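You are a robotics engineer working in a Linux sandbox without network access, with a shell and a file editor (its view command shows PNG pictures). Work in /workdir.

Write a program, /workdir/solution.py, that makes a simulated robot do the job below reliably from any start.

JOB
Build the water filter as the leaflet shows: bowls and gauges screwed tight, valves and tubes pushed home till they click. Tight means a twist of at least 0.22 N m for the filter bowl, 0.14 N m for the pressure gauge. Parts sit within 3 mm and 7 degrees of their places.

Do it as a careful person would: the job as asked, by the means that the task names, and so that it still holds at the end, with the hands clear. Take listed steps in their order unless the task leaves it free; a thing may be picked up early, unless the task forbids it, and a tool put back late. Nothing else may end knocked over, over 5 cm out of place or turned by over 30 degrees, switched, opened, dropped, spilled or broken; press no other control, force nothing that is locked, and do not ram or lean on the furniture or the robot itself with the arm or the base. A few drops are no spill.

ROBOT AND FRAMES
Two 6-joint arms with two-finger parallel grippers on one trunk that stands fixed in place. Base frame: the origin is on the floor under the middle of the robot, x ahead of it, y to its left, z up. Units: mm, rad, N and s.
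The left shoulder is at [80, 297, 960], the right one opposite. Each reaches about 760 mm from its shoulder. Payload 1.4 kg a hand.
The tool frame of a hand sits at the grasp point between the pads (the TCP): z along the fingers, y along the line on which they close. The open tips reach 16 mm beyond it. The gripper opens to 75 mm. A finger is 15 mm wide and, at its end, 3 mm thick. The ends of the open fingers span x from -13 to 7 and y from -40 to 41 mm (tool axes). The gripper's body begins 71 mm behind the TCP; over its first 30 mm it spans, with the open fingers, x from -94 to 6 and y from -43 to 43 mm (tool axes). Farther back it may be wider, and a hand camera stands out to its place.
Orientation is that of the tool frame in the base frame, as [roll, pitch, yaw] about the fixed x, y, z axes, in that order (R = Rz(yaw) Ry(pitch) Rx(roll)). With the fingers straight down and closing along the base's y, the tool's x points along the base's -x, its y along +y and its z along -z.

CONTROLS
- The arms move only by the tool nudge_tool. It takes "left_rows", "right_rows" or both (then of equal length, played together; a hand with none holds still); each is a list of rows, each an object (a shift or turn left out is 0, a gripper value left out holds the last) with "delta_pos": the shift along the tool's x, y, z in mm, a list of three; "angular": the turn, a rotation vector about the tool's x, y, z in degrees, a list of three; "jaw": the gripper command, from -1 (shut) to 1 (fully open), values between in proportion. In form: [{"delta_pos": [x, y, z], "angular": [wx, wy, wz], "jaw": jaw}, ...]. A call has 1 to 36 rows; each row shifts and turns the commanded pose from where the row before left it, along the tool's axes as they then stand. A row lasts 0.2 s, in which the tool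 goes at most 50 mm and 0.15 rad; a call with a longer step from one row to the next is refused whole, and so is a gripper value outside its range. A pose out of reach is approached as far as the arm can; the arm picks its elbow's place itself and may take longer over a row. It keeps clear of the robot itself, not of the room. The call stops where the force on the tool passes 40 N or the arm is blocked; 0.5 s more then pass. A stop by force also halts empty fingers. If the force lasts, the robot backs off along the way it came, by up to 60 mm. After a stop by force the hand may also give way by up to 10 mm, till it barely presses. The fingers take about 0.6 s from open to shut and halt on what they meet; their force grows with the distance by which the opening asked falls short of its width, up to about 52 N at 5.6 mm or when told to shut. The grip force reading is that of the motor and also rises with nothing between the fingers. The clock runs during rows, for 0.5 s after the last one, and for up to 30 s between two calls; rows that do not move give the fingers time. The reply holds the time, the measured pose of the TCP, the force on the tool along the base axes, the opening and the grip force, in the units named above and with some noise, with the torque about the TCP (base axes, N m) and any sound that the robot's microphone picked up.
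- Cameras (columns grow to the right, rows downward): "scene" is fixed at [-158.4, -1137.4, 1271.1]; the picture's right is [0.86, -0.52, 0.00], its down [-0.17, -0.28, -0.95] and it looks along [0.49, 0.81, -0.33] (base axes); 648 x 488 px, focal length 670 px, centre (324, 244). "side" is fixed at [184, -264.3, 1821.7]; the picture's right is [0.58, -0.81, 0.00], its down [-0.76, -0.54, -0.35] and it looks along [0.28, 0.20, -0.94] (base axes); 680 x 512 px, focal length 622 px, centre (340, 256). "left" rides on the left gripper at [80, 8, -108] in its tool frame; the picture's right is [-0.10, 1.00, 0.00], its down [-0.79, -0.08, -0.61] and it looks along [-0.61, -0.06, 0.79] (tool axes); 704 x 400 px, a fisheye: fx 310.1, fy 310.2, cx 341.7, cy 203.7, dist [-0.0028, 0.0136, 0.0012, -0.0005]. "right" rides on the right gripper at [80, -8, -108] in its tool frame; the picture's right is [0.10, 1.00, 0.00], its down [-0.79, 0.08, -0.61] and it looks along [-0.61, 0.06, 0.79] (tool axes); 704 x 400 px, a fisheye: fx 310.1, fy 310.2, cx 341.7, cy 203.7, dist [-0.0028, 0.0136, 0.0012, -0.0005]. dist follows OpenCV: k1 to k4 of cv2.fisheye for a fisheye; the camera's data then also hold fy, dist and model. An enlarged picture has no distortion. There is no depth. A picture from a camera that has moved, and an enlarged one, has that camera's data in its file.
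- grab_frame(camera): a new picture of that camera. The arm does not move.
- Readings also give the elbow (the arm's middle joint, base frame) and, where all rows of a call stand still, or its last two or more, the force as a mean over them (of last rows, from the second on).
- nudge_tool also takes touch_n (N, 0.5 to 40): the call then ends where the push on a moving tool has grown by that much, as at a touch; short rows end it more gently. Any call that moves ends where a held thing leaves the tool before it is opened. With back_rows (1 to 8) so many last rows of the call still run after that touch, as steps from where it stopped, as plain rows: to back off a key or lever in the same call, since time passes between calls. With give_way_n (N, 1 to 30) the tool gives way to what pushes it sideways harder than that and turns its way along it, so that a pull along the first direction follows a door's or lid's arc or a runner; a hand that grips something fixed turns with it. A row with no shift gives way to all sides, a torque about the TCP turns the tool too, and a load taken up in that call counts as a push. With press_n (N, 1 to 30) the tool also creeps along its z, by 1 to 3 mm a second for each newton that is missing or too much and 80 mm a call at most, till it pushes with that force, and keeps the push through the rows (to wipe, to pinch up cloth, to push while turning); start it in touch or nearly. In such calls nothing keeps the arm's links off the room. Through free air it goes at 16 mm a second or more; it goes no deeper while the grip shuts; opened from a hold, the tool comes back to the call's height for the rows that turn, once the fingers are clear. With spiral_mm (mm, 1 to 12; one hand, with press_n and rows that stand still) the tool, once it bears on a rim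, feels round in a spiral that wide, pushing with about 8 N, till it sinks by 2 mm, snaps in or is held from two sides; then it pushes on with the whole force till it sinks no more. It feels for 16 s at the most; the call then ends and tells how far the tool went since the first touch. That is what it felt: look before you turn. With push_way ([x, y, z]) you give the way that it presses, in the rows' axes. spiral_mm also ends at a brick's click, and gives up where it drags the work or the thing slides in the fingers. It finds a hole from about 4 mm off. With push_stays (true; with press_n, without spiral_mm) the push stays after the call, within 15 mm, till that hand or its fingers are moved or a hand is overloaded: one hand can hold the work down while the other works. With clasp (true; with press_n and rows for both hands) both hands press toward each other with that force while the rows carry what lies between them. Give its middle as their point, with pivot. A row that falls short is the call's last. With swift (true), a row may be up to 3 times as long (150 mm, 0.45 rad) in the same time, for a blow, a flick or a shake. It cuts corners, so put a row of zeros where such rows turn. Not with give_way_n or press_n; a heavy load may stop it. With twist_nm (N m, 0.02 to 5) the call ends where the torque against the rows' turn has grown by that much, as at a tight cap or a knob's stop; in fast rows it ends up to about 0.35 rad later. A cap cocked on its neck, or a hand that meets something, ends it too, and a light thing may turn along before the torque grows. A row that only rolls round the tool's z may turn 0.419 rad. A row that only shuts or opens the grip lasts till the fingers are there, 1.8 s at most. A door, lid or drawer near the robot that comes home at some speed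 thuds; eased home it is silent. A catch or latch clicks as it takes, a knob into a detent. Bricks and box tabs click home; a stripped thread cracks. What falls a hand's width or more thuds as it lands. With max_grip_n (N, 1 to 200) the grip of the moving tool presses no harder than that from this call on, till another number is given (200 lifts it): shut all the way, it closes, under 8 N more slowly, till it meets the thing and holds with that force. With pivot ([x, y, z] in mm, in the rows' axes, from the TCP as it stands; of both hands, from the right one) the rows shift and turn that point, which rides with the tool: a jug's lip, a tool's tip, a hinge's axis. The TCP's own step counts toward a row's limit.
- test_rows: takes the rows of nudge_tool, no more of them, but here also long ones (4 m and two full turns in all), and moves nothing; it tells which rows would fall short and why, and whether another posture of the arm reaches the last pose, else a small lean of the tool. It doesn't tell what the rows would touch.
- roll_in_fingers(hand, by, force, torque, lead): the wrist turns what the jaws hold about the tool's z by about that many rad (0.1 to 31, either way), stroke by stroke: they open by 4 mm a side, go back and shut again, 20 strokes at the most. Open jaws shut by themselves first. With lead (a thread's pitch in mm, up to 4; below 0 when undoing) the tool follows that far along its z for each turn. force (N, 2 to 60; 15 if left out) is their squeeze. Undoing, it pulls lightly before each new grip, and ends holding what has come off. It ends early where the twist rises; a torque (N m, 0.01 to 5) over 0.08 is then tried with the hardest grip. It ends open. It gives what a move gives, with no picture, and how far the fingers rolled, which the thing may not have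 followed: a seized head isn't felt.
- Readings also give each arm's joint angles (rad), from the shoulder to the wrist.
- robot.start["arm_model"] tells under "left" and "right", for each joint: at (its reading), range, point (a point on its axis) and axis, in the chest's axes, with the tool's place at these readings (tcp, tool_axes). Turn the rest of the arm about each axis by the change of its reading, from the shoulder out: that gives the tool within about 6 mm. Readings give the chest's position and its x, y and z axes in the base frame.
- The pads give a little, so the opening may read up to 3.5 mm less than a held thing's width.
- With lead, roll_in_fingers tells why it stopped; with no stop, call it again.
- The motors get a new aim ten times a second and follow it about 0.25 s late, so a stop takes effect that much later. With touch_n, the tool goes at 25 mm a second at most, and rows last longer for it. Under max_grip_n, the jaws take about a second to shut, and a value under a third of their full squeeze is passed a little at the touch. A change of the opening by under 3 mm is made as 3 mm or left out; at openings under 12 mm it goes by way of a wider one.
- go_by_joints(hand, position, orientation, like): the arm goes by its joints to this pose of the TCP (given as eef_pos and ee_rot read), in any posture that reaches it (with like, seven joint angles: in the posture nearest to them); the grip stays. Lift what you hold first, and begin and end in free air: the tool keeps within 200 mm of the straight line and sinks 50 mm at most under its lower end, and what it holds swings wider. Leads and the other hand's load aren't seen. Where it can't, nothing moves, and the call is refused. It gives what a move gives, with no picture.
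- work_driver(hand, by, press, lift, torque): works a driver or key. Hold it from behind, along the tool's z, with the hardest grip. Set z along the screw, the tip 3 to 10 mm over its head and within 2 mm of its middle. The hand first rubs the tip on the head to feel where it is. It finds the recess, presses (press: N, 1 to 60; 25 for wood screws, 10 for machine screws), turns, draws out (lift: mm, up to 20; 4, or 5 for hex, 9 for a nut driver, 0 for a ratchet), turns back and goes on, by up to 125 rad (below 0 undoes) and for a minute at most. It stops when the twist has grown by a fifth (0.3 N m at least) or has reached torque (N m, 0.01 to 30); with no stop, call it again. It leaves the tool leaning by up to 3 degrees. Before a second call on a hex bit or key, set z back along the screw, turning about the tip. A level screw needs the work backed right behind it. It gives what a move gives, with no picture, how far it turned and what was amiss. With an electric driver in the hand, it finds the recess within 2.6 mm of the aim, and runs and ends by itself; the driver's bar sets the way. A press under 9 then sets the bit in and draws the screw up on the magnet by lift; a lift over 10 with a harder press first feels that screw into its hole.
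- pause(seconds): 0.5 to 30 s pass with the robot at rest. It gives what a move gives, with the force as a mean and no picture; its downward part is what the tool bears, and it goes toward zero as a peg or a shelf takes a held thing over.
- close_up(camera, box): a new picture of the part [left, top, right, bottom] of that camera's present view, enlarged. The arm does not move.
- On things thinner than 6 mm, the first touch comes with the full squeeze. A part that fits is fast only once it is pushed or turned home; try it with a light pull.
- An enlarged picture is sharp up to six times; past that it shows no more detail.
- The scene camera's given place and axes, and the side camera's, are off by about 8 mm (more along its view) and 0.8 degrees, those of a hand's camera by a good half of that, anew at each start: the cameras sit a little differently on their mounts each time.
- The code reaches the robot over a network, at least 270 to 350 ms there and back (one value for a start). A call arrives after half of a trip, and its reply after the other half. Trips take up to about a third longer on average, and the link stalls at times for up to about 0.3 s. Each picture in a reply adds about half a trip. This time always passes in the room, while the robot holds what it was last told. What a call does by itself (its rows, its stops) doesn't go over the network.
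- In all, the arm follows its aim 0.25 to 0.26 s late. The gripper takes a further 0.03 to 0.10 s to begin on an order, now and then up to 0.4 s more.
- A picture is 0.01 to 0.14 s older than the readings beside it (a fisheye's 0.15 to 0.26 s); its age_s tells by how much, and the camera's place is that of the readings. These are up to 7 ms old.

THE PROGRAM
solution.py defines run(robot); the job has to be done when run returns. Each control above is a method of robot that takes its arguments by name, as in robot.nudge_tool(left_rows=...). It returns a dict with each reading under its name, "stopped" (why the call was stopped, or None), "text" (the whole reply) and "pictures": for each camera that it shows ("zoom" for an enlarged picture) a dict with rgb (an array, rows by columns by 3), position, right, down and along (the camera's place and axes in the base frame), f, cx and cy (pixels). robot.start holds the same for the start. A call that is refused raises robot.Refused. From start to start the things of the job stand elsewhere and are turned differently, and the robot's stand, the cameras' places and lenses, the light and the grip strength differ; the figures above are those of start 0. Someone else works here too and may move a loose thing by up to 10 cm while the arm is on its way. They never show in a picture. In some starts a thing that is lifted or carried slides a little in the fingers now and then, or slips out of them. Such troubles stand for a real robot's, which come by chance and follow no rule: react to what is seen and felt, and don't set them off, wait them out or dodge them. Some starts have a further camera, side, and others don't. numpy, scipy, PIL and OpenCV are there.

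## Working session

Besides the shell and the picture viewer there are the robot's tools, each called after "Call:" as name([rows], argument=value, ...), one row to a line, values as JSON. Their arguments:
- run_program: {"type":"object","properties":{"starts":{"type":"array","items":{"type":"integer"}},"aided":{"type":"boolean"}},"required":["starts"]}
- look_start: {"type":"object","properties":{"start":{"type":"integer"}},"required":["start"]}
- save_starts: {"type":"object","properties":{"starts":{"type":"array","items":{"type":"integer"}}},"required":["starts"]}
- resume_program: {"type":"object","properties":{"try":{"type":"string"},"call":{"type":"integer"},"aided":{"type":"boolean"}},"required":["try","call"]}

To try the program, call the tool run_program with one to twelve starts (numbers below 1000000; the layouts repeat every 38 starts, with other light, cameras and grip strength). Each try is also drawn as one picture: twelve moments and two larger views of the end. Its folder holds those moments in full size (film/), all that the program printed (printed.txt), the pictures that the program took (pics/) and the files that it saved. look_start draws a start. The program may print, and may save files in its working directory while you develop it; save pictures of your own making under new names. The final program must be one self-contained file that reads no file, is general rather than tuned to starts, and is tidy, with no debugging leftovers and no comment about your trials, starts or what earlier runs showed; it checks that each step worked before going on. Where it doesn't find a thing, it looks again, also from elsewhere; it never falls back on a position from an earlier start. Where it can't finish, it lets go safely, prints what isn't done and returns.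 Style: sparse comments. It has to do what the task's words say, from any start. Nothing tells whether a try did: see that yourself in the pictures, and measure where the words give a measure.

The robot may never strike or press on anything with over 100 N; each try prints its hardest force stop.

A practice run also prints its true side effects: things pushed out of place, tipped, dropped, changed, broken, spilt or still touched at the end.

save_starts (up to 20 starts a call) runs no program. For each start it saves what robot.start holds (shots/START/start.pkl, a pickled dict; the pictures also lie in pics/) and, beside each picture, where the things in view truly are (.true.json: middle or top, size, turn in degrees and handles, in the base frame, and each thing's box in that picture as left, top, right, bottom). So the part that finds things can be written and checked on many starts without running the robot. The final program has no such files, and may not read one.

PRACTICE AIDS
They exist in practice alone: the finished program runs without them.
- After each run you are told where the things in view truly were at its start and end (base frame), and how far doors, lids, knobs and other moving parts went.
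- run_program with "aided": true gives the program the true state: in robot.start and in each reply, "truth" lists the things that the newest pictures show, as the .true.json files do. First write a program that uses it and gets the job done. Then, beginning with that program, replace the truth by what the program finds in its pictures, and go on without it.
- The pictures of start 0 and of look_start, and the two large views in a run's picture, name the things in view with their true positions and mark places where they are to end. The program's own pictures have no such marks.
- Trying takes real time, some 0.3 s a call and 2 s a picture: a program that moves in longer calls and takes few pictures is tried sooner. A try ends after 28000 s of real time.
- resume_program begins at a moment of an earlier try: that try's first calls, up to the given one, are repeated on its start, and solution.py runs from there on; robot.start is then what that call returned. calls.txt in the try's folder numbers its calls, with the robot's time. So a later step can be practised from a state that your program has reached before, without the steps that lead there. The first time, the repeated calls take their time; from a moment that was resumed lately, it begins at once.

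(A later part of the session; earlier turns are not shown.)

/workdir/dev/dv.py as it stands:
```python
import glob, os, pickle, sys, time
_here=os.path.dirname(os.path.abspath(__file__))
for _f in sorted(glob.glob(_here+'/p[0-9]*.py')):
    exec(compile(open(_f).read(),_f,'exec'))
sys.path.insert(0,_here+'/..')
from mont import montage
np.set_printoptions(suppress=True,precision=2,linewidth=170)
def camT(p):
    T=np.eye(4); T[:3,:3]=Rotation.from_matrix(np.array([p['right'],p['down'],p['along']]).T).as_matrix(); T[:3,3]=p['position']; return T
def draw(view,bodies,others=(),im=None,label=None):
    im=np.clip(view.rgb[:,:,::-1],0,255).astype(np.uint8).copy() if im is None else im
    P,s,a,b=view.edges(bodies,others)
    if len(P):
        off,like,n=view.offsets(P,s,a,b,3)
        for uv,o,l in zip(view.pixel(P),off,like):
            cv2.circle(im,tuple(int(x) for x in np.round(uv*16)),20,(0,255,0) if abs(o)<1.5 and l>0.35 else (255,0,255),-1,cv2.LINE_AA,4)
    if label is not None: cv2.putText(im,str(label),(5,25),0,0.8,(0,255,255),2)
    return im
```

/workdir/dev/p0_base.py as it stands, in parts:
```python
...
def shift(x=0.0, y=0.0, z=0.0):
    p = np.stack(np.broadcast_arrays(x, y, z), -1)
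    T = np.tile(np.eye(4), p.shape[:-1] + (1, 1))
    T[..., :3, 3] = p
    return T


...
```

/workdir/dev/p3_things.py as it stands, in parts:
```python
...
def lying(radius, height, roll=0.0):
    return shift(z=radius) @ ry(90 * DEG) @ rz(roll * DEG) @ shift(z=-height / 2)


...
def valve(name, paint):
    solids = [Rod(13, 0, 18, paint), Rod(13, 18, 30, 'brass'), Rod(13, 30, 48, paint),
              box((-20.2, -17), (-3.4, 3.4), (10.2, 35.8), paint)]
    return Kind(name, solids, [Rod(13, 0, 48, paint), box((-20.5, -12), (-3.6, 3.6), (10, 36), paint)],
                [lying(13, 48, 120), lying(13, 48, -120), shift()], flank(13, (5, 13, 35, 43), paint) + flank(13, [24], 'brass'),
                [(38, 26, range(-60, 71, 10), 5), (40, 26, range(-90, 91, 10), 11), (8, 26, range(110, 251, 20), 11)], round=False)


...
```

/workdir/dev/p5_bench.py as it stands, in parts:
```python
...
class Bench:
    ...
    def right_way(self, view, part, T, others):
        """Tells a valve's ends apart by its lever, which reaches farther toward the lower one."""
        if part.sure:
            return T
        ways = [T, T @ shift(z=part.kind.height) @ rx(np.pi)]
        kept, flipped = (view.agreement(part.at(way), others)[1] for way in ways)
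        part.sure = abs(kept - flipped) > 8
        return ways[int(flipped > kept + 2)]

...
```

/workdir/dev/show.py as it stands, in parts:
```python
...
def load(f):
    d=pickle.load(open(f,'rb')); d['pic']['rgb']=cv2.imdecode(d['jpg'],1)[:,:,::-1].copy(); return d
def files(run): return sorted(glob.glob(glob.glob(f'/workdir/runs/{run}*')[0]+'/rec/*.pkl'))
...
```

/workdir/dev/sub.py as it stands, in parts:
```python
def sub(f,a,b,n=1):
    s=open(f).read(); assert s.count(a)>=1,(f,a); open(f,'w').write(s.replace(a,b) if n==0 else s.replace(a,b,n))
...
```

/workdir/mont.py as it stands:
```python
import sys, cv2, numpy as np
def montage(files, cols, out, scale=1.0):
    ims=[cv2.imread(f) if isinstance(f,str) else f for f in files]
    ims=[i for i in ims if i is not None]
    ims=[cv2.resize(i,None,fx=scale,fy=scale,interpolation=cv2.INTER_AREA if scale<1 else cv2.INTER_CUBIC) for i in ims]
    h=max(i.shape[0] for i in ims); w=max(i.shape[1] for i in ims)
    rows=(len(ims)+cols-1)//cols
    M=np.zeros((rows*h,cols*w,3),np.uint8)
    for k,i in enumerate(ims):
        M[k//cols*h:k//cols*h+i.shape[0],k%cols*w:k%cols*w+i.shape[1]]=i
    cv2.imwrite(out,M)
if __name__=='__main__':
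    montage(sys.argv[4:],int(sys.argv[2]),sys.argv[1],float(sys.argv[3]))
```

```bash
cd /workdir/dev; cat p7_hand.py p8_job.py; cat hooks.py
```

```text
# ---------------------------------------------------------------- handling

def unspun(prior, kind, T):
    """A round part's turn about its own axis does not show."""
    keep = np.eye(6) - kind.round * np.outer(np.r_[0, 0, 0, T[:3, 2]], np.r_[0, 0, 0, T[:3, 2]])
    return keep @ prior @ keep


class Hands(Bench):
    """Takes parts, carries them and puts them down."""

    def refresh(self, arm, part):
        """Looks at a part and its neighbours from above. Returns whether all are where they were."""
        near = [p for p in self.parts if p.T is not None and not p.fitted and norm(p.centre - part.centre) < 170]
        before = [p.centre for p in near]
        self.face(arm, part.centre, 250)
        view = arm.look(corners(part.centre, 150))
        self.review(arm, view)
        for p in sorted(near, key=lambda p: p is part):
            if p.T is not None:
                p.doubt = 3.0
                self.see(arm, view, p, [p.T], 0.6, 0.7)
        return all(p.T is not None and norm(p.centre - c) < 6 for p, c in zip(near, before))

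    def take(self, arm, part, grip, heading):
        kind, grasp, back = part.kind, part.kind.grasps[grip, heading], shift(z=-STANDOFF)
        self.use(arm)
        self.travel(arm, arm.joints(part.T @ grasp @ back), min(kind.widths[grip] + SPARE, OPEN))
        for part.doubt in (4.0, 1.5, 1.0):
            arm.settle(part.T @ grasp @ back, 3.0)
            if not self.see(arm, arm.look(corners(part.centre, 1.1 * part.radius + 12)), part, [part.T]):
                part.T = None
                raise Trouble(f'the {kind.name} is not where it was')
            if part.doubt < 4 and norm(between(arm.T, part.T @ grasp @ back)[:3]) < 5:
                break
        self.reach_in(arm, part.T @ grasp)
        arm.grip(kind.force)
        if kind is GASKET and arm.gap > 41:
            # the fingertips have met the rack
            arm.relax(kind.widths[grip] + SPARE)
            arm.settle(shift(z=3) @ part.T @ grasp, 1.2)
            arm.grip(kind.force)
        arm.load, part.home, part.T = (part, inv(arm.T) @ part.T), part.T, None
        if not kind.widths[grip] * (0.5 if kind is GASKET else 0.95) - 4 < arm.gap < kind.widths[grip] + 4:
            raise Trouble(f'the fingers missed the {kind.name}')
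        if arm.line(shift(z=30) @ arm.T):
            raise Trouble(f'the {kind.name} did not come up')
        if kind is not GASKET:
            self.see_held(arm, self.look_held(arm), [1.5, 1, 1.5], [1.2, 2.5, 1.2])

    def reach_in(self, arm, goal):
        arm.settle(goal @ shift(z=-14), 2.0)
        arm.settle(goal, 1.2)

    def held(self, arm):
        return arm.T @ arm.load[1]

    def look_held(self, arm, extra=()):
        return arm.look(np.vstack([apply(self.held(arm), part_balls(arm.load[0].kind)[:, :3]), corners(arm.T[:3, 3], 50), *extra]))

    def see_held(self, arm, view, mm=(1, 0.5, 1), deg=(1, 2, 1)):
        """Corrects how the part lies in the fingers."""
        part, T = arm.load[0], self.held(arm)
        view.T, view.contrast = arm.camera(arm.x), 0.01
        others = self.bodies() + arm.own()[:1]
        fit = view.fit([part.at(T)], others, arm.T[:3, 3], unspun(spread(mm, deg, arm.T), part.kind, T))
        plain = part.kind is not GAUGE
        if fit.share < 0.6:
            slid = view.fit([part.at(T)], others, arm.T[:3, 3], unspun(spread([4, 1, 4], [2, 8, 2], arm.T), part.kind, T))
            if slid.share > fit.share + 0.15:
                fit, plain = slid, True
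        seen = fit.share > 0.42 and fit.count > 30
        if seen and (plain or norm(fit.step[:3]) > 2):
            arm.load = part, inv(arm.T) @ motion(fit.step, arm.T[:3, 3]) @ T
        return seen

    def let_go(self, arm):
        """Opens the fingers a little and backs them off."""
        arm.relax()
        part, part.T, arm.load = arm.load[0], self.held(arm), None
        arm.relax(min(max(arm.gap, part.kind.widths.min()) + SPARE, OPEN))
        arm.line(arm.T @ shift(z=-STANDOFF))

    def bring(self, arm, T):
        self.travel(arm, arm.joints(T @ inv(arm.load[1])))

    def lower(self, arm, goal, height, rows=3):
        """Takes the held part's lower end straight to a height above its goal."""
        return arm.creep(arm.load[1][:3, 3], goal[:3, 3] + height * Z - self.held(arm)[:3, 3], rows)

    def put_down(self, arm, T):
        part = arm.load[0]
        self.bring(arm, shift(z=30) @ T)
        if part.kind is not GASKET:
            self.see_held(arm, self.look_held(arm))
        arm.settle(shift(z=8) @ T @ inv(arm.load[1]), 1.5)
        self.lower(arm, T, -3)
        self.let_go(arm)
        part.T, part.doubt = shift(*(part.centre - apply(T, part.middle))[:2]) @ T, 3.0

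    def look_over(self, arm, at):
        """Looks at the held part and the manifold round a place, and corrects what is known of both."""
        view = self.look_held(arm, [[(0, np.clip(at[1] + y, -180, 180), DECK) for y in (-120, 120)], corners(at, 60)])
        self.fix(arm, view, at)
        return self.see_held(arm, view, *([(2, 0.5, 2), (1, 6, 1)] if arm.load[0].kind is GASKET else []))

    def align(self, arm, goal):
        """Brings the held part to a pose over the manifold."""
        for turn in range(6):
            arm.settle(goal @ inv(arm.load[1]), 1.5 if turn else 2.5, arm.load[1][:3, 3])
            before = self.held(arm)
            seen = self.look_over(arm, goal[:3, 3] - 20 * Z)
            miss = between(self.held(arm), goal)
            if seen and norm(between(before, self.held(arm))[:3]) < 2 and norm(miss[:2]) < 3 and norm(miss[3:]) < 2 * DEG:
                return
        if not seen or norm(miss[:2]) > 5:
            raise Trouble('the part could not be lined up')


# ---------------------------------------------------------------- the job

class Job(Hands):
    """Puts each part into its seat."""

    def enter(self, arm, seat, goal):
        """Lowers the held part into its fitting; where it lands on the rim, it is tried a little aside."""
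        depth = min(seat.entry - seat.free, 7)
        for k in range(8):
            self.align(arm, shift(z=seat.entry + 7) @ goal)
            aim = shift(*apply(rz(2.4 * k), X * (0, 0, 1.3, 1.3, 1.3, 2.2, 2.2, 2.2)[k])) @ goal
            arm.hover(arm.load[1][:3, 3], aim[:3, 3] + (seat.entry + 2.5) * Z, 0.8)
            self.lower(arm, aim, seat.entry - depth - 2, 1)
            arm.relax()
            self.look_over(arm, goal[:3, 3])
            off = between(goal, self.held(arm))
            if off[2] < seat.entry - 0.6 * depth and norm(off[:2]) < 4 and norm(off[3:5]) < 8 * DEG:
                return
            arm.line(shift(z=seat.entry + 6 - off[2]) @ arm.T)
        raise Trouble(f'the {seat.kind.name} does not go in')

    def push(self, arm, force):
        """Bears straight down on the held part, and eases off again."""
        lead = arm.lead(arm.q, arm.load[1][:3, 3], force)
        return arm.play([arm.q + u * lead for u in (0.3, 0.55, 0.8, 1, 1, 1, 1, 0.5, 0, 0)], free=False)

    def fit_gasket(self, arm, seat, goal):
        self.enter(arm, seat, goal)
        self.lower(arm, goal, seat.drop - 2)
        self.let_go(arm)

    def fit_cartridge(self, arm, seat, goal):
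        self.enter(arm, seat, goal)
        self.lower(arm, goal, -3)
        self.push(arm, 6.0)
        self.let_go(arm)

    def fit_bowl(self, arm, seat, goal):
        part = arm.load[0]
        self.align(arm, shift(z=seat.lift - 5) @ goal)
        self.enter(arm, seat, goal)
        self.let_go(arm)
        part.T = shift(z=seat.free) @ seat.T
        arm, grip, heading, span = Planner(self, part).wrench(part.T)
        grasp = BOWL.grasps[grip, heading]
        self.use(arm)
        self.travel(arm, arm.joints(part.T @ grasp @ shift(z=-STANDOFF)), BOWL.widths[grip] + SPARE + 2)
        self.fix(arm, self.look_seat(arm, part), part.centre)
        self.reach_in(arm, part.T @ grasp)
        self.screw(arm, seat, part, grasp, span, 28.0, 3.0)
        return arm

    def fit_gauge(self, arm, seat, goal):
        part = arm.load[0]
        self.enter(arm, seat, goal)
        grasp = goal[:3, :3] @ inv(arm.load[1])[:3]
        part.T, arm.load = shift(z=seat.free) @ seat.T, None
        self.screw(arm, seat, part, grasp, span, 18.0, 1.0)

    def screw(self, arm, seat, part, grasp, span, force, pitch):
        """Turns the part in strokes. The grip is just so firm that the pads slip once it is well tight."""
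        angles, axis, free = np.linspace(0, span * 15 - 4, span + 1) * DEG, apply(inv(grasp), grasp[2, 3] * Z), []
        for _ in range(60):
            arm.grip(force)
            aims = arm.paced([arm.joints(shift(z=-pitch * a / (2 * np.pi)) @ part.T @ rz(-a) @ grasp) for a in angles[1:]], 20.0)
            aims = [q + arm.lead(q, axis, 2.5) for q in aims]
            if arm.play([*aims, aims[-1]], free=False):
                raise Trouble(f'the hand met something while turning the {part.kind.name}')
            twist = arm.twist(axis)
            arm.relax()
            arm.relax(arm.gap + SPARE + 3)
            part.T = shift(z=-min(pitch * angles[-1] / (2 * np.pi), part.T[2, 3] - seat.T[2, 3])) @ part.T
            tight = twist > np.median(free or [0.15]) + 0.25
            if tight:
                return arm.line(arm.T @ shift(z=-STANDOFF))
            free.append(twist)
            arm.follow([arm.joints(part.T @ rz(-a) @ grasp) for a in angles[-2::-1]], 30.0)
            arm.settle(part.T @ grasp, 2.0)
        raise Trouble(f'the {part.kind.name} does not get tight')

    def look_seat(self, arm, part):
        ends = [(0, np.clip(part.centre[1] + y, -180, 180), DECK) for y in (-110, 110)]
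        return arm.look(np.vstack([corners(part.centre, part.radius + 10), ends]))

    def check(self, arm, seat, part):
        """Whether the part is seen to sit in its seat."""
        for turn in range(3):
            part.T = seat.T
            if turn:
                self.face(arm, part.centre, 240, turn)
            view = self.look_seat(arm, part)
            if self.fix(arm, view, part.centre):
                view.contrast = 0.01
                fit = view.fit([part], self.bodies(part) + arm.own(), part.centre, unspun(spread(2.5, 3), part.kind, part.T))
                if fit.share > 0.55 and fit.count > 25:
                    part.T = motion(fit.step, part.centre) @ part.T
                    if norm(fit.step[:3]) < 3 and norm(fit.step[3:]) < 6 * DEG:
                        return True
        part.T = None
        return False

    def fill(self, seat):
        """Takes a part to the seat, by way of rests on the bench if need be."""
        for _ in range(6):
            part, move = self.choose(seat)
            if not self.refresh(move.arm, part):
                continue
            self.take(move.arm, part, move.grip, move.take)
            if move.last:
                self.bring(move.arm, shift(z=seat.lift) @ move.goal)
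                fit = {GASKET: self.fit_gasket, BOWL: self.fit_bowl, GAUGE: self.fit_gauge}.get(part.kind, self.fit_cartridge)
                arm = fit(move.arm, seat, move.goal) or move.arm
                if not self.check(arm, seat, part):
                    raise Trouble(f'the {part.kind.name} is not in its seat')
                seat.part, part.T, part.fitted = part, seat.T, True
                return
            self.put_down(move.arm, move.goal)
        raise Trouble('too many moves')

    def choose(self, seat):
        if self.lost():
            self.survey()
        moves = []
        for part in sorted((p for p in self.parts if p.kind is seat.kind and p.T is not None and not p.fitted),
                           key=lambda p: norm(p.centre - seat.T[:3, 3])):
            with contextlib.suppress(Trouble):
                return part, Planner(self, part).plan(seat)
        raise Trouble(f'no {seat.kind.name} can be taken')

    def begin(self):
        for arm in self.arms:
            self.calibrate(arm)
        self.survey()
        self.find_furniture()
        self.floor = 0.0
import dv, os, time, pickle, functools
from dv import *
class S: out=None; n=0; calls=0; t0=time.time(); sim=0; truth=None; M=None; pic=None; fits=[]; quiet=False; lastview=None; bench=None
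def say(*a): print(f'[{S.calls:4d} {time.time()-S.t0:5.0f}s]',*a,flush=True,file=S.out)
def d6(d): return (np.asarray(d)/[1,1,1,DEG,DEG,DEG]).round(1)
class Spy:
    def __init__(s,robot):
        S.out=open('log.txt','a'); s.r=robot; s.start=robot.start; s.Refused=robot.Refused; os.makedirs('rec',exist_ok=True); s.took(robot.start)
    def took(s,r):
        if 'truth' in r:
            S.truth=r['truth']
            g=[t['centre'] for t in r['truth'] if 'gasket' in t['name']]
            if S.M is None and len(g)==3: S.M=np.mean(g,0)*[1,1,0]+[150,0,740]
    def __getattr__(s,name):
        def call(**kw):
            r=getattr(s.r,name)(**kw); S.calls+=1; s.took(r)
            if r.get('stopped'): say('   STOP',name,str(r['stopped'])[:200])
            snd=[l for l in r.get('text','').splitlines() if 'sound' in l.lower() or 'microphone' in l.lower()]
            if snd: say('   SOUND',snd)
            S.last=r
            if name=='close_up': S.pic=r['pictures']['zoom']
            return r
        return call
def flush():
    if S.lastview is None: return
    v,meta=S.lastview; S.lastview=None
    meta['fits']=S.fits; S.fits=[]; meta['T1']=v.T; meta['balance']=v.balance
    pickle.dump(meta,open(f'rec/{meta["n"]:04d}.pkl','wb'))
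def hook(cls,name):
    def deco(f):
        old=getattr(cls,name); setattr(cls,name,lambda *a,**k: f(old,*a,**k)); return f
    return deco
@hook(Arm,'look')
def _(old,arm,*a,**k):
    flush(); v=old(arm,*a,**k); p=S.pic
    S.lastview=v,dict(n=S.calls,pic={k:x for k,x in p.items() if k!='rgb'},jpg=cv2.imencode('.jpg',p['rgb'][:,:,::-1],[cv2.IMWRITE_JPEG_QUALITY,96,cv2.IMWRITE_JPEG_SAMPLING_FACTOR,cv2.IMWRITE_JPEG_SAMPLING_FACTOR_444])[1],
        T0=v.T,hand=arm.name,tool=arm.T,gap=arm.gap,truth=S.truth,M=S.M,q=arm.q,x=arm.x,P=arm.P,parts=[(q.kind.name,q.T,q.fitted) for q in S.bench.parts] if S.bench else None)
    return v
@hook(View,'fit')
def _(old,v,bodies,others,pivot,prior,*a,**k):
    F=old(v,bodies,others,pivot,prior,*a,**k)
    P,s,pa,pb=v.edges([b.at(motion(F.step,pivot)@b.T) for b in bodies],others)
    name=next((k.name for k in KINDS if k.solids is bodies[0].solids),'manifold' if bodies[0].solids is MANIFOLD.solids else 'other')
    if len(P):
        off,like,n=v.offsets(P,s,pa,pb,3); S.fits.append((name,F.share,F.count,v.pixel(P).astype(np.float32),(abs(off)<1.3+v.f/1500)&(like>0.35)))
    if not S.quiet: say(f'      fit {name} share {F.share:.2f} n {F.count} step',d6(F.step),'sd',d6(np.sqrt(np.diag(prior))),f'f {v.f:.0f}')
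    return F
KINDS=[GASKET,BOWL,GAUGE,*CARTRIDGES,*VALVES,*TUBES]
def compare(part):
    if S.truth is None or S.M is None or part.T is None: return ''
    c=apply(part.T,[0,0,part.kind.height/2]); ts=[t for t in S.truth if part.kind.name in t['name']]
    if not ts: return 'no truth'
    t=min(ts,key=lambda t:norm(np.array(t['centre'])-S.M-c))
    return f"err {(c-(np.array(t['centre'])-S.M)).round(1)} yaw {np.arctan2(part.T[1,2],part.T[0,2])/DEG:.0f}/{t['yaw']} tilt {np.arccos(np.clip(part.T[2,2],-1,1))/DEG:.1f}/{t['tilt']}"
@hook(Bench,'see')
def _(old,b,arm,view,part,*a,**k):
    r=old(b,arm,view,part,*a,**k); say('   see',part.kind.name,r,(part.centre.round(1),compare(part)) if r else ''); return r
@hook(Bench,'__init__')
def _(old,b,*a): old(b,*a); S.bench=b
@hook(Bench,'route')
def _(old,b,*a):
    t=time.time(); r=old(b,*a)
    if time.time()-t>0.5 or len(r)>1: say('   route',len(r),f'{time.time()-t:.1f}s')
    return r
def state(arm): return ' '.join(f'{n} {(arm.x[s]/([1,1,1,DEG,DEG,DEG] if n in("base","mount") else DEG)).round(2)}' for n,s in dict(base=BASE,off=OFFSET,sag=SAG,lash=LASH,mount=MOUNT).items())
import io
REG=[*KINDS,*[k.solids for k in KINDS],*[k.hull for k in KINDS],MANIFOLD,LEAFLET.solids,LEAFLET.hull,RACK.solids,HOLDER.solids]
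def save(b):
    class P(pickle.Pickler):
        def persistent_id(s,o):
            if isinstance(o,Spy): return -1
            return next((i for i,r in enumerate(REG) if r is o),None) if isinstance(o,(list,Body)) else None
    for a in b.arms: a.reply={k:v for k,v in a.reply.items() if k!='pictures'}
    with open(f'state{S.calls:04d}.pkl','wb') as f: P(f).dump((b,S.calls,S.M))
def restore(path,robot=None):
    class U(pickle.Unpickler):
        def persistent_load(s,i): return robot if i==-1 else REG[i]
    b,S.calls,S.M=U(open(path,'rb')).load(); S.bench=b
    for p in b.parts: Body.__init__(p,p.kind.solids,p.T,p.kind.hull)
    return b

def resume(robot,run):
    spy=Spy(robot); b=restore(run if run.endswith('.pkl') else sorted(glob.glob(f'/workdir/runs/{run}*/state*.pkl'))[-1],spy)
    b.__class__=globals().get('Job',Hands); return b
def rel(arm):
    r=arm.reply; n=arm.name
    return f"F {np.round(r[n+'_contact_force'],1)} M {np.round(r[n+'_torque'],2)} gap {r[n+'_finger_gap']:.1f} grip {r[n+'_grasp_force']:.1f}"
def held(arm):
    p,G=arm.load; T=arm.T@G; q=Part(p.kind); q.T=T
    return f'held at {T[:3,3].round(1)} lean {(T[:2,2]/DEG).round(1)} '+compare(q)
def snap(arm,points):
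    v=arm.look(points); return v

@hook(Arm,'grip')
def _(old,arm,*a,**k):
    r=old(arm,*a,**k); say('   grip',rel(arm)); return r
@hook(Arm,'settle')
def _(old,arm,goal,tol=1.0,point=(0,0,0),*a,**k):
    n=S.calls; r=old(arm,goal,tol,point,*a,**k)
    if S.calls>n and not S.quiet: say(f'      settle {S.calls-n} calls tol {tol} left',d6(between(arm.T@shift(*point),goal@shift(*point))))
    return r
@hook(Hands,'see_held')
def _(old,b,arm,*a,**k):
    r=old(b,arm,*a,**k); say('   see_held',r,held(arm)); return r

def truth_of(b,arm,part):
    if S.truth is None: return ''
    c=part.centre if part.T is not None else apply(arm.T@arm.load[1],part.middle)
    ts=[t for t in S.truth if part.kind.name in t['name']]
    if not ts: return 'no truth'
    t=min(ts,key=lambda t:norm(np.array(t['centre'])-S.M-c)); return f"TRUE {np.array(t['centre'])-S.M} yaw {t['yaw']} tilt {t['tilt']}"

def old_state(b):
    for a in b.arms: a.x[2]+=1.0
    for p in b.parts:
        if p.T is not None: p.T=shift(z=1.0)@p.T
@hook(Planner,'plan')
def _(old,p,seat):
    t=time.time(); m=old(p,seat); k=p.kind
    say(f'plan {k.name} at {p.part.centre.round()} c{m.cost:.1f} {m.arm.name} h{k.levels[m.grip]:.0f} t{k.tilts[m.grip]/DEG:.0f} {m.take*15}>{m.put*15}','seat' if m.last else f'rest {m.goal[:3,3].round()} {m.goal[2,2]:.0f}',f'{time.time()-t:.1f}s'); return m
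@hook(Arm,'hover')
def _(old,arm,point,goal,tol):
    n=S.calls; r=old(arm,point,goal,tol); d=apply(arm.T,point)-goal
    if tol<1 or S.calls-n>4: say(f'   hover {S.calls-n} calls tol {tol} left',d.round(1),f'el {arm.q[2]:.2f}')
    return r
@hook(Hands,'lower')
def _(old,b,arm,goal,h,*a):
    r=old(b,arm,goal,h,*a); say(f'   lower to {h:.1f} got',(b.held(arm)[:3,3]-goal[:3,3]).round(1),rel(arm)); return r
@hook(Arm,'twist')
def _(old,arm,*a):
    r=old(arm,*a); say(f'   twist {r:.2f}',rel(arm)); return r
@hook(Job,'check')
def _(old,b,arm,seat,part):
    r=old(b,arm,seat,part); q=Part(part.kind); q.T=seat.T
    say('check',part.kind.name,r,None if part.T is None else d6(between(seat.T,part.T)),truth_of(b,arm,q),'want',apply(seat.T,[0,0,part.kind.height/2])); return r
@hook(Job,'fill')
def _(old,b,seat):
    try: return old(b,seat)
    finally: save(b)
def feet(name):
    return [(np.round(np.array(t['centre'][:2])-S.M[:2]).tolist(),t['foot_top_z'][0]-740,t['yaw'],t['tilt']) for t in S.truth if name in t['name'] and t['foot_top_z'][0]>760]
```

```bash
cd /workdir; ls runs/037_start41/ runs/037_start41/rec runs/037_start41/pics | head -40; cat dev/show.py dev/ev.py dev/lg.sh dev/sub.py; cat runs/036_start40/solution.py; cat start0/pics/*.true.json 2>/dev/null | head -5; ls shots | head
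```

```text
runs/037_start41/:
calls.txt
film
film.png
log.txt
pics
printed.txt
rec
solution.py

runs/037_start41/pics:
097_zoom.json
097_zoom.png
101_zoom.json
101_zoom.png
102_zoom.json
102_zoom.png
104_zoom.json
104_zoom.png
105_zoom.json
105_zoom.png
108_zoom.json
108_zoom.png
109_zoom.json
109_zoom.png
110_zoom.json
110_zoom.png
112_zoom.json
112_zoom.png
113_zoom.json
113_zoom.png
114_zoom.json
114_zoom.png
116_zoom.json
116_zoom.png
117_zoom.json
117_zoom.png
121_zoom.json
121_zoom.png
122_zoom.json
import sys,pickle,glob,cv2,numpy as np
sys.path.insert(0,'/workdir')
from mont import montage
# show.py RUN cols scale ids...   (an id picks the last picture at or before that call; suffix r = raw)
def load(f):
    d=pickle.load(open(f,'rb')); d['pic']['rgb']=cv2.imdecode(d['jpg'],1)[:,:,::-1].copy(); return d
def files(run): return sorted(glob.glob(glob.glob(f'/workdir/runs/{run}*')[0]+'/rec/*.pkl'))
if __name__=='__main__':
    ims=[]
    for a in sys.argv[4:]:
        run,a=a.split(':') if ':' in a else (sys.argv[1],a)
        f=[f for f in files(run) if int(f[-8:-4])<=int(a.rstrip('r'))][-1]; d=load(f)
        im=np.clip(d['pic']['rgb']*np.float32(d['balance'])*1.15,0,255).astype(np.uint8)[:,:,::-1].copy()
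        if not a.endswith('r'):
            best={}
            for x in d['fits']:
                if x[0] not in best or x[1]>best[x[0]][1] or x[0]=='manifold': best[x[0]]=x
            for k,(name,share,count,uv,ok) in enumerate(best.values()):
                for p,o in zip(uv,ok): cv2.circle(im,tuple(int(x) for x in np.round(p*16)),22,(0,255,0) if o else (255,0,255),-1,cv2.LINE_AA,4)
                cv2.putText(im,f'{name} {share:.2f} {count}',(5,55+22*k),0,0.65,(0,255,255),2)
        cv2.putText(im,f'{d["n"]} {d["hand"]}',(5,28),0,0.9,(0,255,255),2); ims.append(im)
    montage(ims,int(sys.argv[2]),'/tmp/m.png',float(sys.argv[3]))
from hooks import *
import show
S.quiet=True
def true_parts(truth,M):
    out=[]
    for t in truth:
        k=next((k for k in KINDS if k.name in t['name']),None)
        if k is None: continue
        c=np.array(t['centre'])-M; p=Part(k)
        if abs(t['tilt']-90)<20:
            if k in VALVES:
                T=rz((t['yaw']+90)*DEG)@next(r for r in k.rests if r[2,2]<0.5); lever=T[:3,0]*-1
                p.T=shift(*(c-4*lever)[:2])@T
            else: p.T=shift(*c[:2])@rz(t['yaw']*DEG)@next(r for r in k.rests if r[2,2]<0.5)
        else: p.T=shift(*c[:2],c[2]-k.height/2)
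        out.append(p)
    return out
def records(run):
    seen={}
    ds=[show.load(f) for f in show.files(run)]
    for d in ds:
        for t in d['truth'] or []:
            seen.setdefault((t['name'],tuple(np.round(np.array(t['centre'])/20))),t)
    for d in ds: d['all']=list(seen.values())
    return ds
def view_of(d): return View(d['pic'],d['T1'],d['balance'])
def hand_of(d): return [hand_body(d['gap']).at(d['T1']@inv(d['T0'])@d['tool'])]
#!/bin/bash
# lg.sh RUN [grep-args]: short log
for d in /workdir/runs/$1*; do echo "== $d"; sed -n '/plan /,$p' $d/log.txt | grep -v "   see [a-z ]*True\|route\|fit " | grep -E "${2:-.}" | sed 's/held at//; s/yaw [-0-9./]* //; s/  */ /g' | cut -c1-${3:-150}; done
def sub(f,a,b,n=1):
    s=open(f).read(); assert s.count(a)>=1,(f,a); open(f,'w').write(s.replace(a,b) if n==0 else s.replace(a,b,n))
def cut(f,a,b,new):
    s=open(f).read(); i=s.index(a); j=s.index(b,i+1) if b else len(s); open(f,'w').write(s[:i]+new+s[j:])
import sys
sys.path.insert(0,'/workdir/dev')
from hooks import *
def run(robot):
    b=resume(robot,'/workdir/runs/029_start40/state0740.pkl'); S.quiet=True
    try:
        arm=b.arms[0]
        b.travel(arm,arm.joints(shift(-50,110,300)@aim(-0.35,1.0)))
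        for p in ((0,-100,60),(0,0,60),(0,120,60)):
            arm.look(corners(apply(b.leaflet.T@ry(30*DEG),p),70))
        seat=steps()[4][0]
        for _ in range(5):
            part,move=b.choose(seat); arm=move.arm; was=part.centre
            try:
                if not b.refresh(arm,part): continue
                b.take(arm,part,move.grip,move.take)
            except Trouble as t:
                say('T',t)
                if arm.load: raise
                b.survey(was); continue
            if move.last: break
            b.put_down(arm,move.goal); arm.look(corners(part.centre,60)); say('put',truth_of(b,arm,part),part.centre); save(b)
        b.bring(arm,shift(z=seat.lift)@move.goal); save(b)
        b.align(arm,shift(z=seat.entry+7)@move.goal)
        arm.hover(arm.load[1][:3,3],seat.T[:3,3]+(seat.entry+2.5)*Z,0.8)
        for z in (8,4,0):
            b.lower(arm,seat.T,z,1)
            b.look_over(arm,seat.T[:3,3]); say(feet('valve'))
        arm.relax(); save(b)
        for f in (8,14,20,26,32):
            b.push(arm,f); say('push',f,rel(arm),S.last['text'][:60] if f>8 else S.last['text'])
            b.look_over(arm,seat.T[:3,3]); say(feet('valve'))
        save(b)
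    except Trouble as t: say('TROUBLE',t)
    finally: flush()
0
1
10
11
2
3
4
5
6
7
```

View /tmp/m.png

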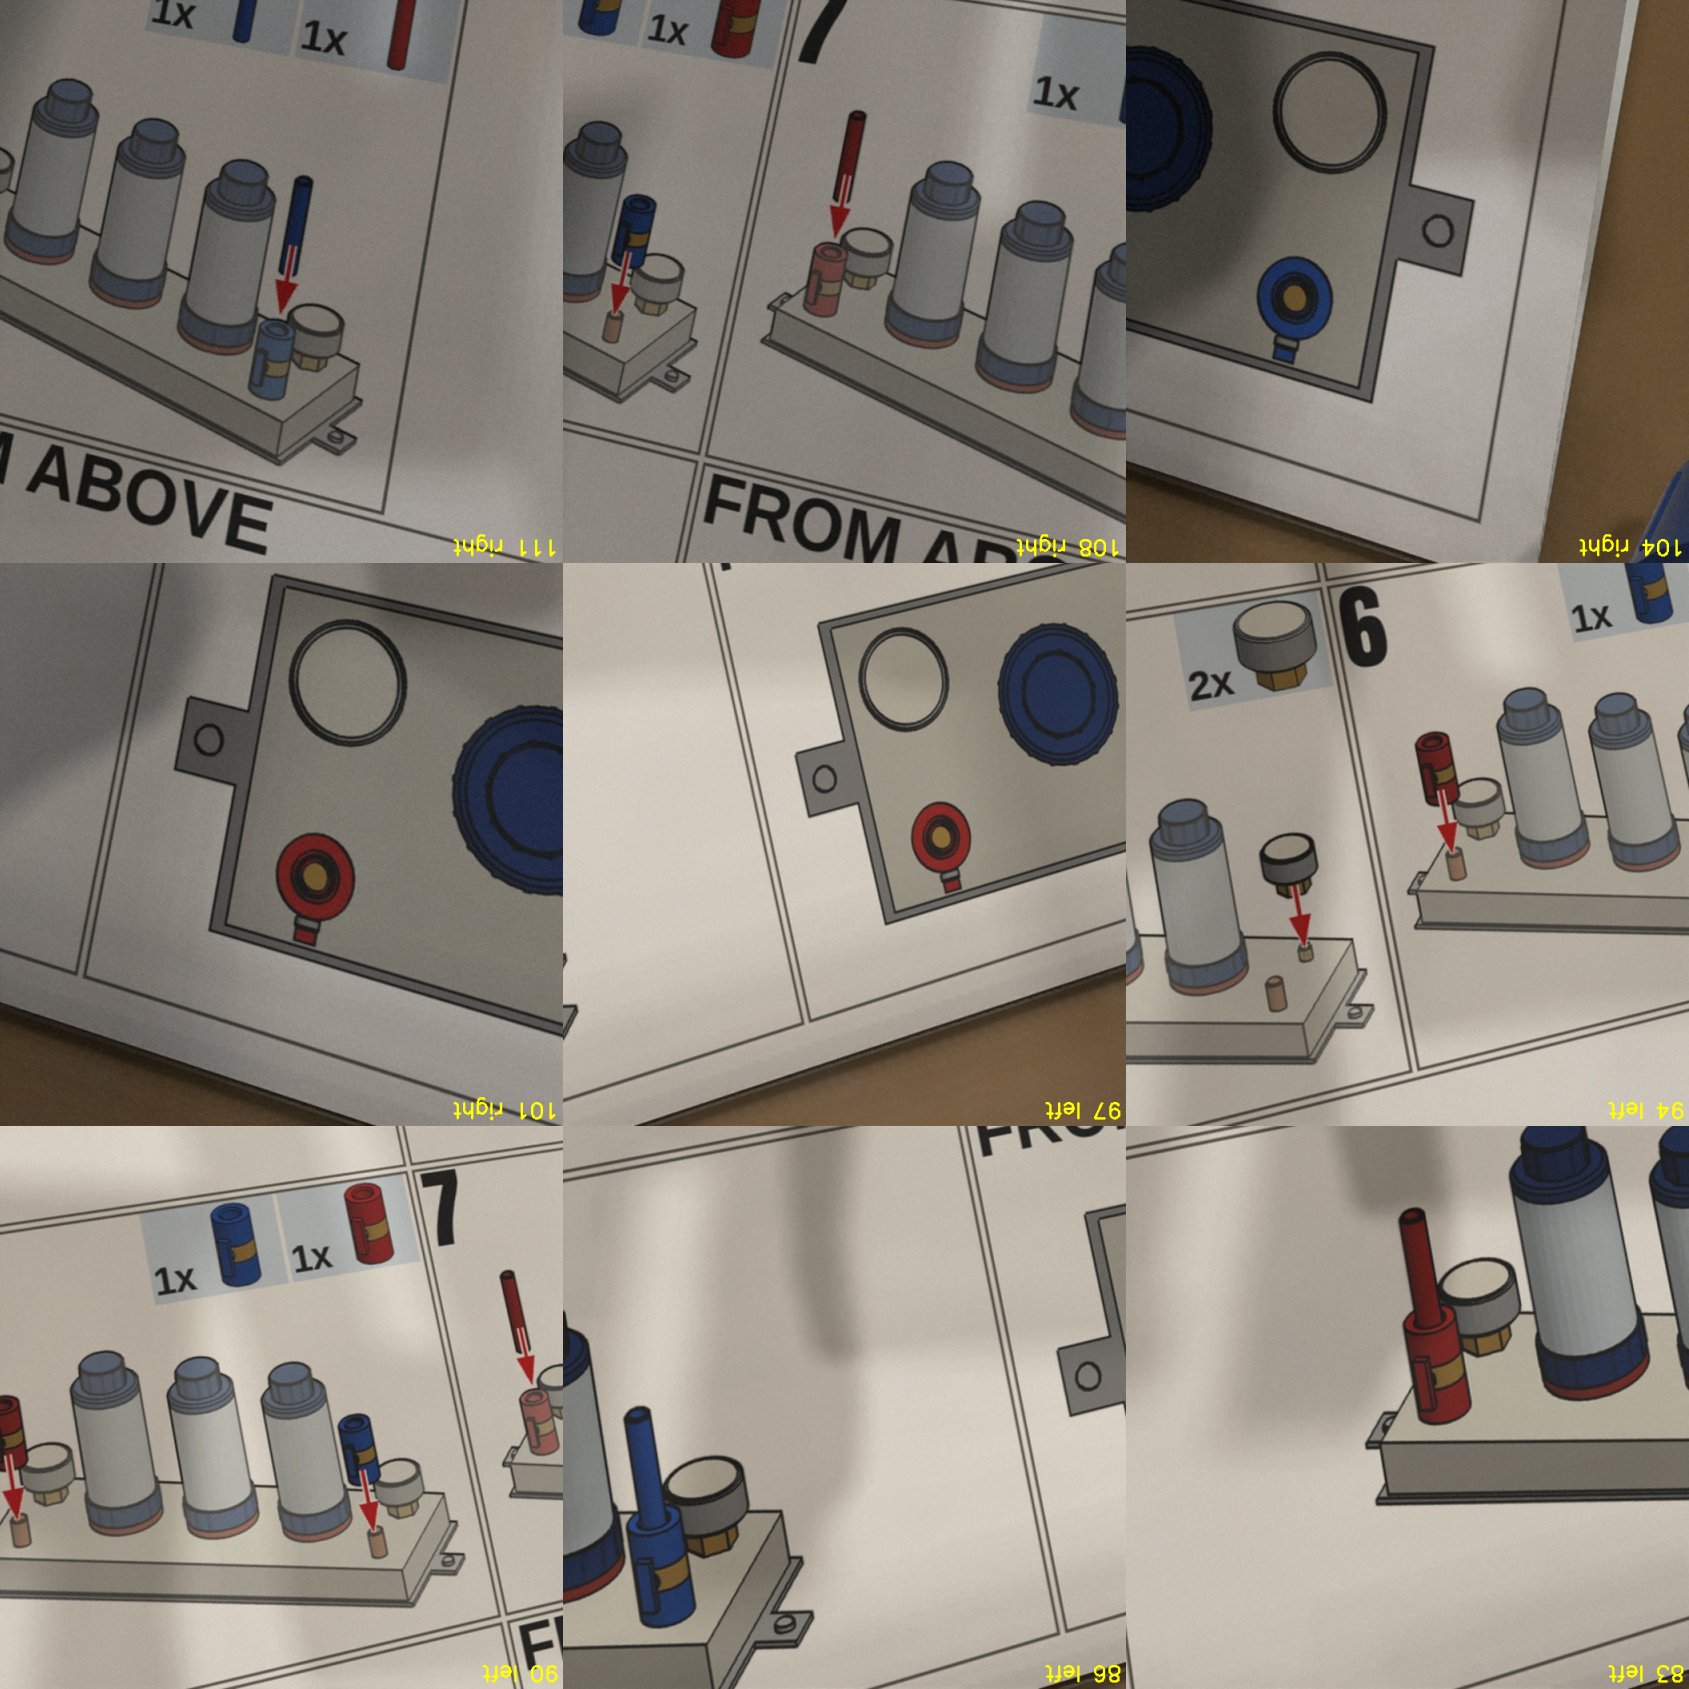

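```bash
cd /workdir/dev; cat > /tmp/z.py <<'E'
import sys; sys.path.insert(0,'/workdir/dev')
import show,cv2,numpy as np
fs={int(f[-8:-4]):f for f in show.files('037')}
out=[]
for n,(x,y) in ((83,(1435-1126,1365-1126)),(86,(660-563,1565-1126)),(90,(365,1225-1126)),(90,(238,1245-1126))):
    d=show.load(fs[n]); im=d['pic']['rgb'][::-1,::-1]; s=im.shape[0]/563
    x,y=int(x*s),int(y*s); h=int(75*s) if n!=90 else int(55*s)
    c=cv2.resize(im[y-h:y+h,max(x-h//2-10,0):x+h//2+10],None,fx=800/2/h,fy=800/2/h,interpolation=cv2.INTER_CUBIC)
    out.append(np.clip(c*1.6,0,255).astype(np.uint8)[:800,:,::-1])
cv2.imwrite('/tmp/m.png',np.hstack(out))
E
python3 /tmp/z.py; grep -h "^.*check" ../runs/029_start40/log.txt | cut -c1-200; python3 - <<'E'
import json,glob
for f in sorted(glob.glob('/workdir/shots/*/pics/*side*.true.json'))[:3]:
    for t in json.load(open(f)) if isinstance(json.load(open(f)),list) else json.load(open(f))['things']:
        if 'valve' in t['name'] or 'tube' in t['name']: print(t)
E
```

```text
[ 101   149s] check gasket True [-0.8  0.5 -1.1 -1.7  1.4  0. ] TRUE [ 8. 80. 33.] yaw -119.0 tilt 0 want [ 8.5 80.  33. ]
[ 131   190s] check gasket True [-0.3  0.1 -0.7 -0.5  0.1  0. ] TRUE [ 8.  0. 33.] yaw -27.0 tilt 0 want [ 8.5  0.  33. ]
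[ 168   239s] check gasket True [-0.2 -0.  -1.1  0.5 -0.  -0. ] TRUE [  8. -80.  33.] yaw -119.0 tilt 0 want [  8.5 -80.   33. ]
[ 207   293s] check sediment cartridge True [-0.8  0.3  0.8 -0.1  0.2  0. ] TRUE [ 8. 80. 92.] yaw 30.0 tilt 0 want [ 8.5 80.  91.9]
[ 290   415s] check carbon cartridge True [-1.2  0.7  2.  -0.3  0.2  0. ] TRUE [ 8.  0. 92.] yaw 154.0 tilt 0 want [ 8.5  0.  91.9]
[ 330   472s] check polishing cartridge True [-0.5  0.8  1.3 -0.4  0.4 -0. ] TRUE [  8. -80.  92.] yaw 165.0 tilt 0 want [  8.5 -80.   91.9]
[ 463   713s] check bowl True [-0.1 -0.4 -0.4 -0.9  0.5  0. ] TRUE [  8.  80. 100.] yaw 103.0 tilt 0 want [ 8.5 80.  99.5]
[ 595   942s] check bowl True [-0.3 -1.2 -0.2 -1.   0.4  0. ] TRUE [  8.   0. 100.] yaw 148.0 tilt 0 want [ 8.5  0.  99.5]
[ 740  1223s] check bowl True [ 0.2  0.1 -0.3 -0.2 -0.4 -0. ] TRUE [  8. -80. 100.] yaw 163.0 tilt 0 want [  8.5 -80.   99.5]
{'name': 'inlet valve', 'centre': [576.0, 281.0, 751.0], 'size': [26.0, 34.0, 48.0], 'yaw': -152.0, 'tilt': 90, 'foot_top_z': [732.0, 771.0], 'box': [212, 135, 239, 154]}
{'name': 'inlet tube', 'centre': [492.0, -380.0, 781.0], 'size': [13.0, 13.0, 75.0], 'yaw': -90.0, 'tilt': 0, 'foot_top_z': [744.0, 819.0], 'box': [493, 361, 509, 375]}
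{'name': 'outlet valve', 'centre': [481.0, -471.0, 751.0], 'size': [26.0, 34.0, 48.0], 'yaw': 135.0, 'tilt': 90, 'foot_top_z': [732.0, 771.0], 'box': [527, 392, 546, 409]}
{'name': 'outlet tube', 'centre': [548.0, -380.0, 781.0], 'size': [13.0, 13.0, 75.0], 'yaw': -90.0, 'tilt': 0, 'foot_top_z': [744.0, 819.0], 'box': [509, 333, 525, 348]}
{'name': 'inlet valve', 'centre': [371.0, 490.0, 751.0], 'size': [26.0, 34.0, 48.0], 'yaw': -59.0, 'tilt': 90, 'foot_top_z': [732.0, 771.0], 'box': [534, 343, 557, 371]}
{'name': 'inlet tube', 'centre': [492.0, -280.0, 781.0], 'size': [13.0, 13.0, 75.0], 'yaw': -90.0, 'tilt': 0, 'foot_top_z': [744.0, 819.0], 'box': [152, 261, 166, 277]}
{'name': 'outlet valve', 'centre': [489.0, -42.0, 751.0], 'size': [26.0, 34.0, 48.0], 'yaw': -2.0, 'tilt': 90, 'foot_top_z': [732.0, 771.0], 'box': [258, 304, 285, 326]}
{'name': 'outlet tube', 'centre': [548.0, -280.0, 781.0], 'size': [13.0, 13.0, 75.0], 'yaw': -90.0, 'tilt': 0, 'foot_top_z': [744.0, 819.0], 'box': [138, 287, 153, 301]}
{'name': 'inlet valve', 'centre': [574.0, 469.0, 751.0], 'size': [26.0, 34.0, 48.0], 'yaw': -99.0, 'tilt': 90, 'foot_top_z': [732.0, 771.0], 'box': [165, 168, 185, 192]}
{'name': 'inlet tube', 'centre': [492.0, -380.0, 781.0], 'size': [13.0, 13.0, 75.0], 'yaw': -90.0, 'tilt': 0, 'foot_top_z': [744.0, 819.0], 'box': [535, 268, 551, 279]}
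{'name': 'outlet valve', 'centre': [386.0, -303.0, 751.0], 'size': [26.0, 34.0, 48.0], 'yaw': -98.0, 'tilt': 90, 'foot_top_z': [732.0, 771.0], 'box': [487, 305, 504, 330]}
{'name': 'outlet tube', 'centre': [548.0, -380.0, 781.0], 'size': [13.0, 13.0, 75.0], 'yaw': -90.0, 'tilt': 0, 'foot_top_z': [744.0, 819.0], 'box': [538, 243, 553, 255]}
```

View /tmp/m.png

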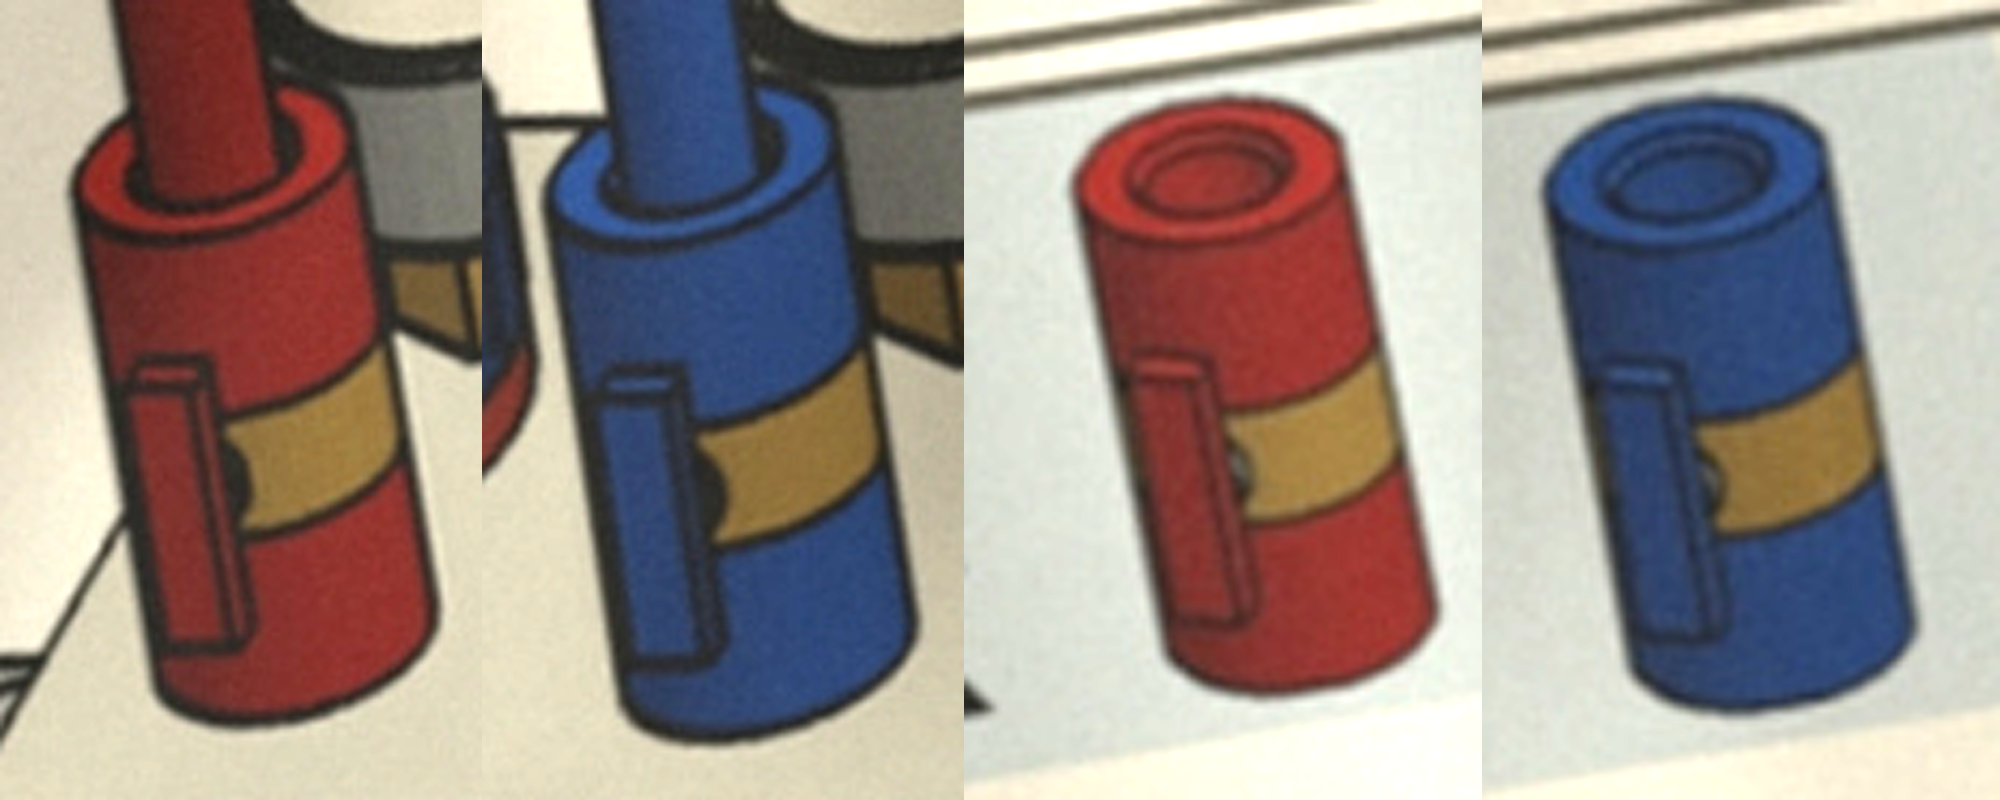

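```bash
cd /workdir/dev; python3 - <<'E'
from sub import *
sub('p3_things.py',"(10.2, 35.8)","(12.2, 37.8)")
sub('p3_things.py',"(-3.6, 3.6), (10, 36)","(-3.6, 3.6), (12, 38)")
sub('p3_things.py',"[lying(13, 48, 120), lying(13, 48, -120), shift()]","[lying(13, 48, -120), lying(13, 48, 120), shift()]")
sub('p5_bench.py',"farther toward the lower one","farther toward the upper one")
sub('ev.py',"t['yaw']+90","t['yaw']-90")
E
cut -c1-170 ../runs/036_start40/log.txt | grep -v "route" | sed -n '1,60p'; ls ../runs/036_start40/rec | tr '\n' ' '
```

```text
[ 745     8s] plan inlet valve at [-196.  191.    9.] c5.3 left h40 t50 240>240 rest [-220. -230.    0.] 1 0.4s
[ 749    14s]    see inlet valve True (array([-195.7,  190.2,    9.4]), 'err [-3.6 -0.1  2.5] yaw 80/-9.0 tilt 90.1/90')
[ 752    18s]    see inlet valve True (array([-195.5,  190.7,    9.8]), 'err [-3.3  0.3  2.9] yaw 81/-9.0 tilt 89.8/90')
[ 754    20s]    see inlet valve True (array([-195.4,  189.9,   10. ]), 'err [-3.3 -0.4  3.1] yaw 80/-9.0 tilt 89.8/90')
[ 758    24s]    grip F [0.9 1.5 0.2] M [ 0.02  0.06 -0.05] gap 25.1 grip 56.5
[ 761    28s]    see_held True held at [-207.3  166.3   43.6] lean [10.5 56.3] err [-2.9 -0.1  2.7] yaw 79/-10.0 tilt 89.8/90
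[ 764    39s]    see_held True held at [-216.1 -224.1   33. ] lean [ 0.9 -0.6] err [ 5.2 -1.3  2. ] yaw -34/90.0 tilt 1.0/179
[ 767    43s]    lower to -3.0 got [ 1.1 -2.9  0.7] F [-2.8  5.9  9.2] M [ 0.22  0.02 -0.02] gap 25.1 grip 57.1
[ 772    48s] put TRUE [-224. -232.   24.] yaw 89.0 tilt 180 [-226.46 -233.6    23.5 ]
[ 772    49s] plan inlet valve at [-226. -234.   24.] c2.7 left h38 t30 300>300 seat 0.1s
[ 829   141s]    see inlet valve False 
[ 845   170s]    see inlet valve False 
[ 849   175s]    see inlet valve False 
[ 850   177s]    see outlet tube True (array([ -17.1, -366.1,   41.5]), 'err [-0.1 -1.1  0.5] yaw 77/-90.0 tilt 0.3/0')
[ 853   181s] TROUBLE no inlet valve can be taken
0743.pkl 0744.pkl 0745.pkl 0749.pkl 0752.pkl 0754.pkl 0761.pkl 0764.pkl 0772.pkl 0775.pkl 0778.pkl 0781.pkl 0784.pkl 0788.pkl 0791.pkl 0794.pkl 0797.pkl 0800.pkl 0803.pkl 0807.pkl 0810.pkl 0813.pkl 0816.pkl 0819.pkl 0821.pkl 0825.pkl 0828.pkl 0829.pkl 0832.pkl 0835.pkl 0838.pkl 0840.pkl 0844.pkl 0845.pkl 0848.pkl 0849.pkl 0850.pkl 0853.pkl 
```

```bash
cd /workdir/dev; python3 show.py 036 3 0.6 764 772r 775 828 829 845
```

```text
(no output)
```

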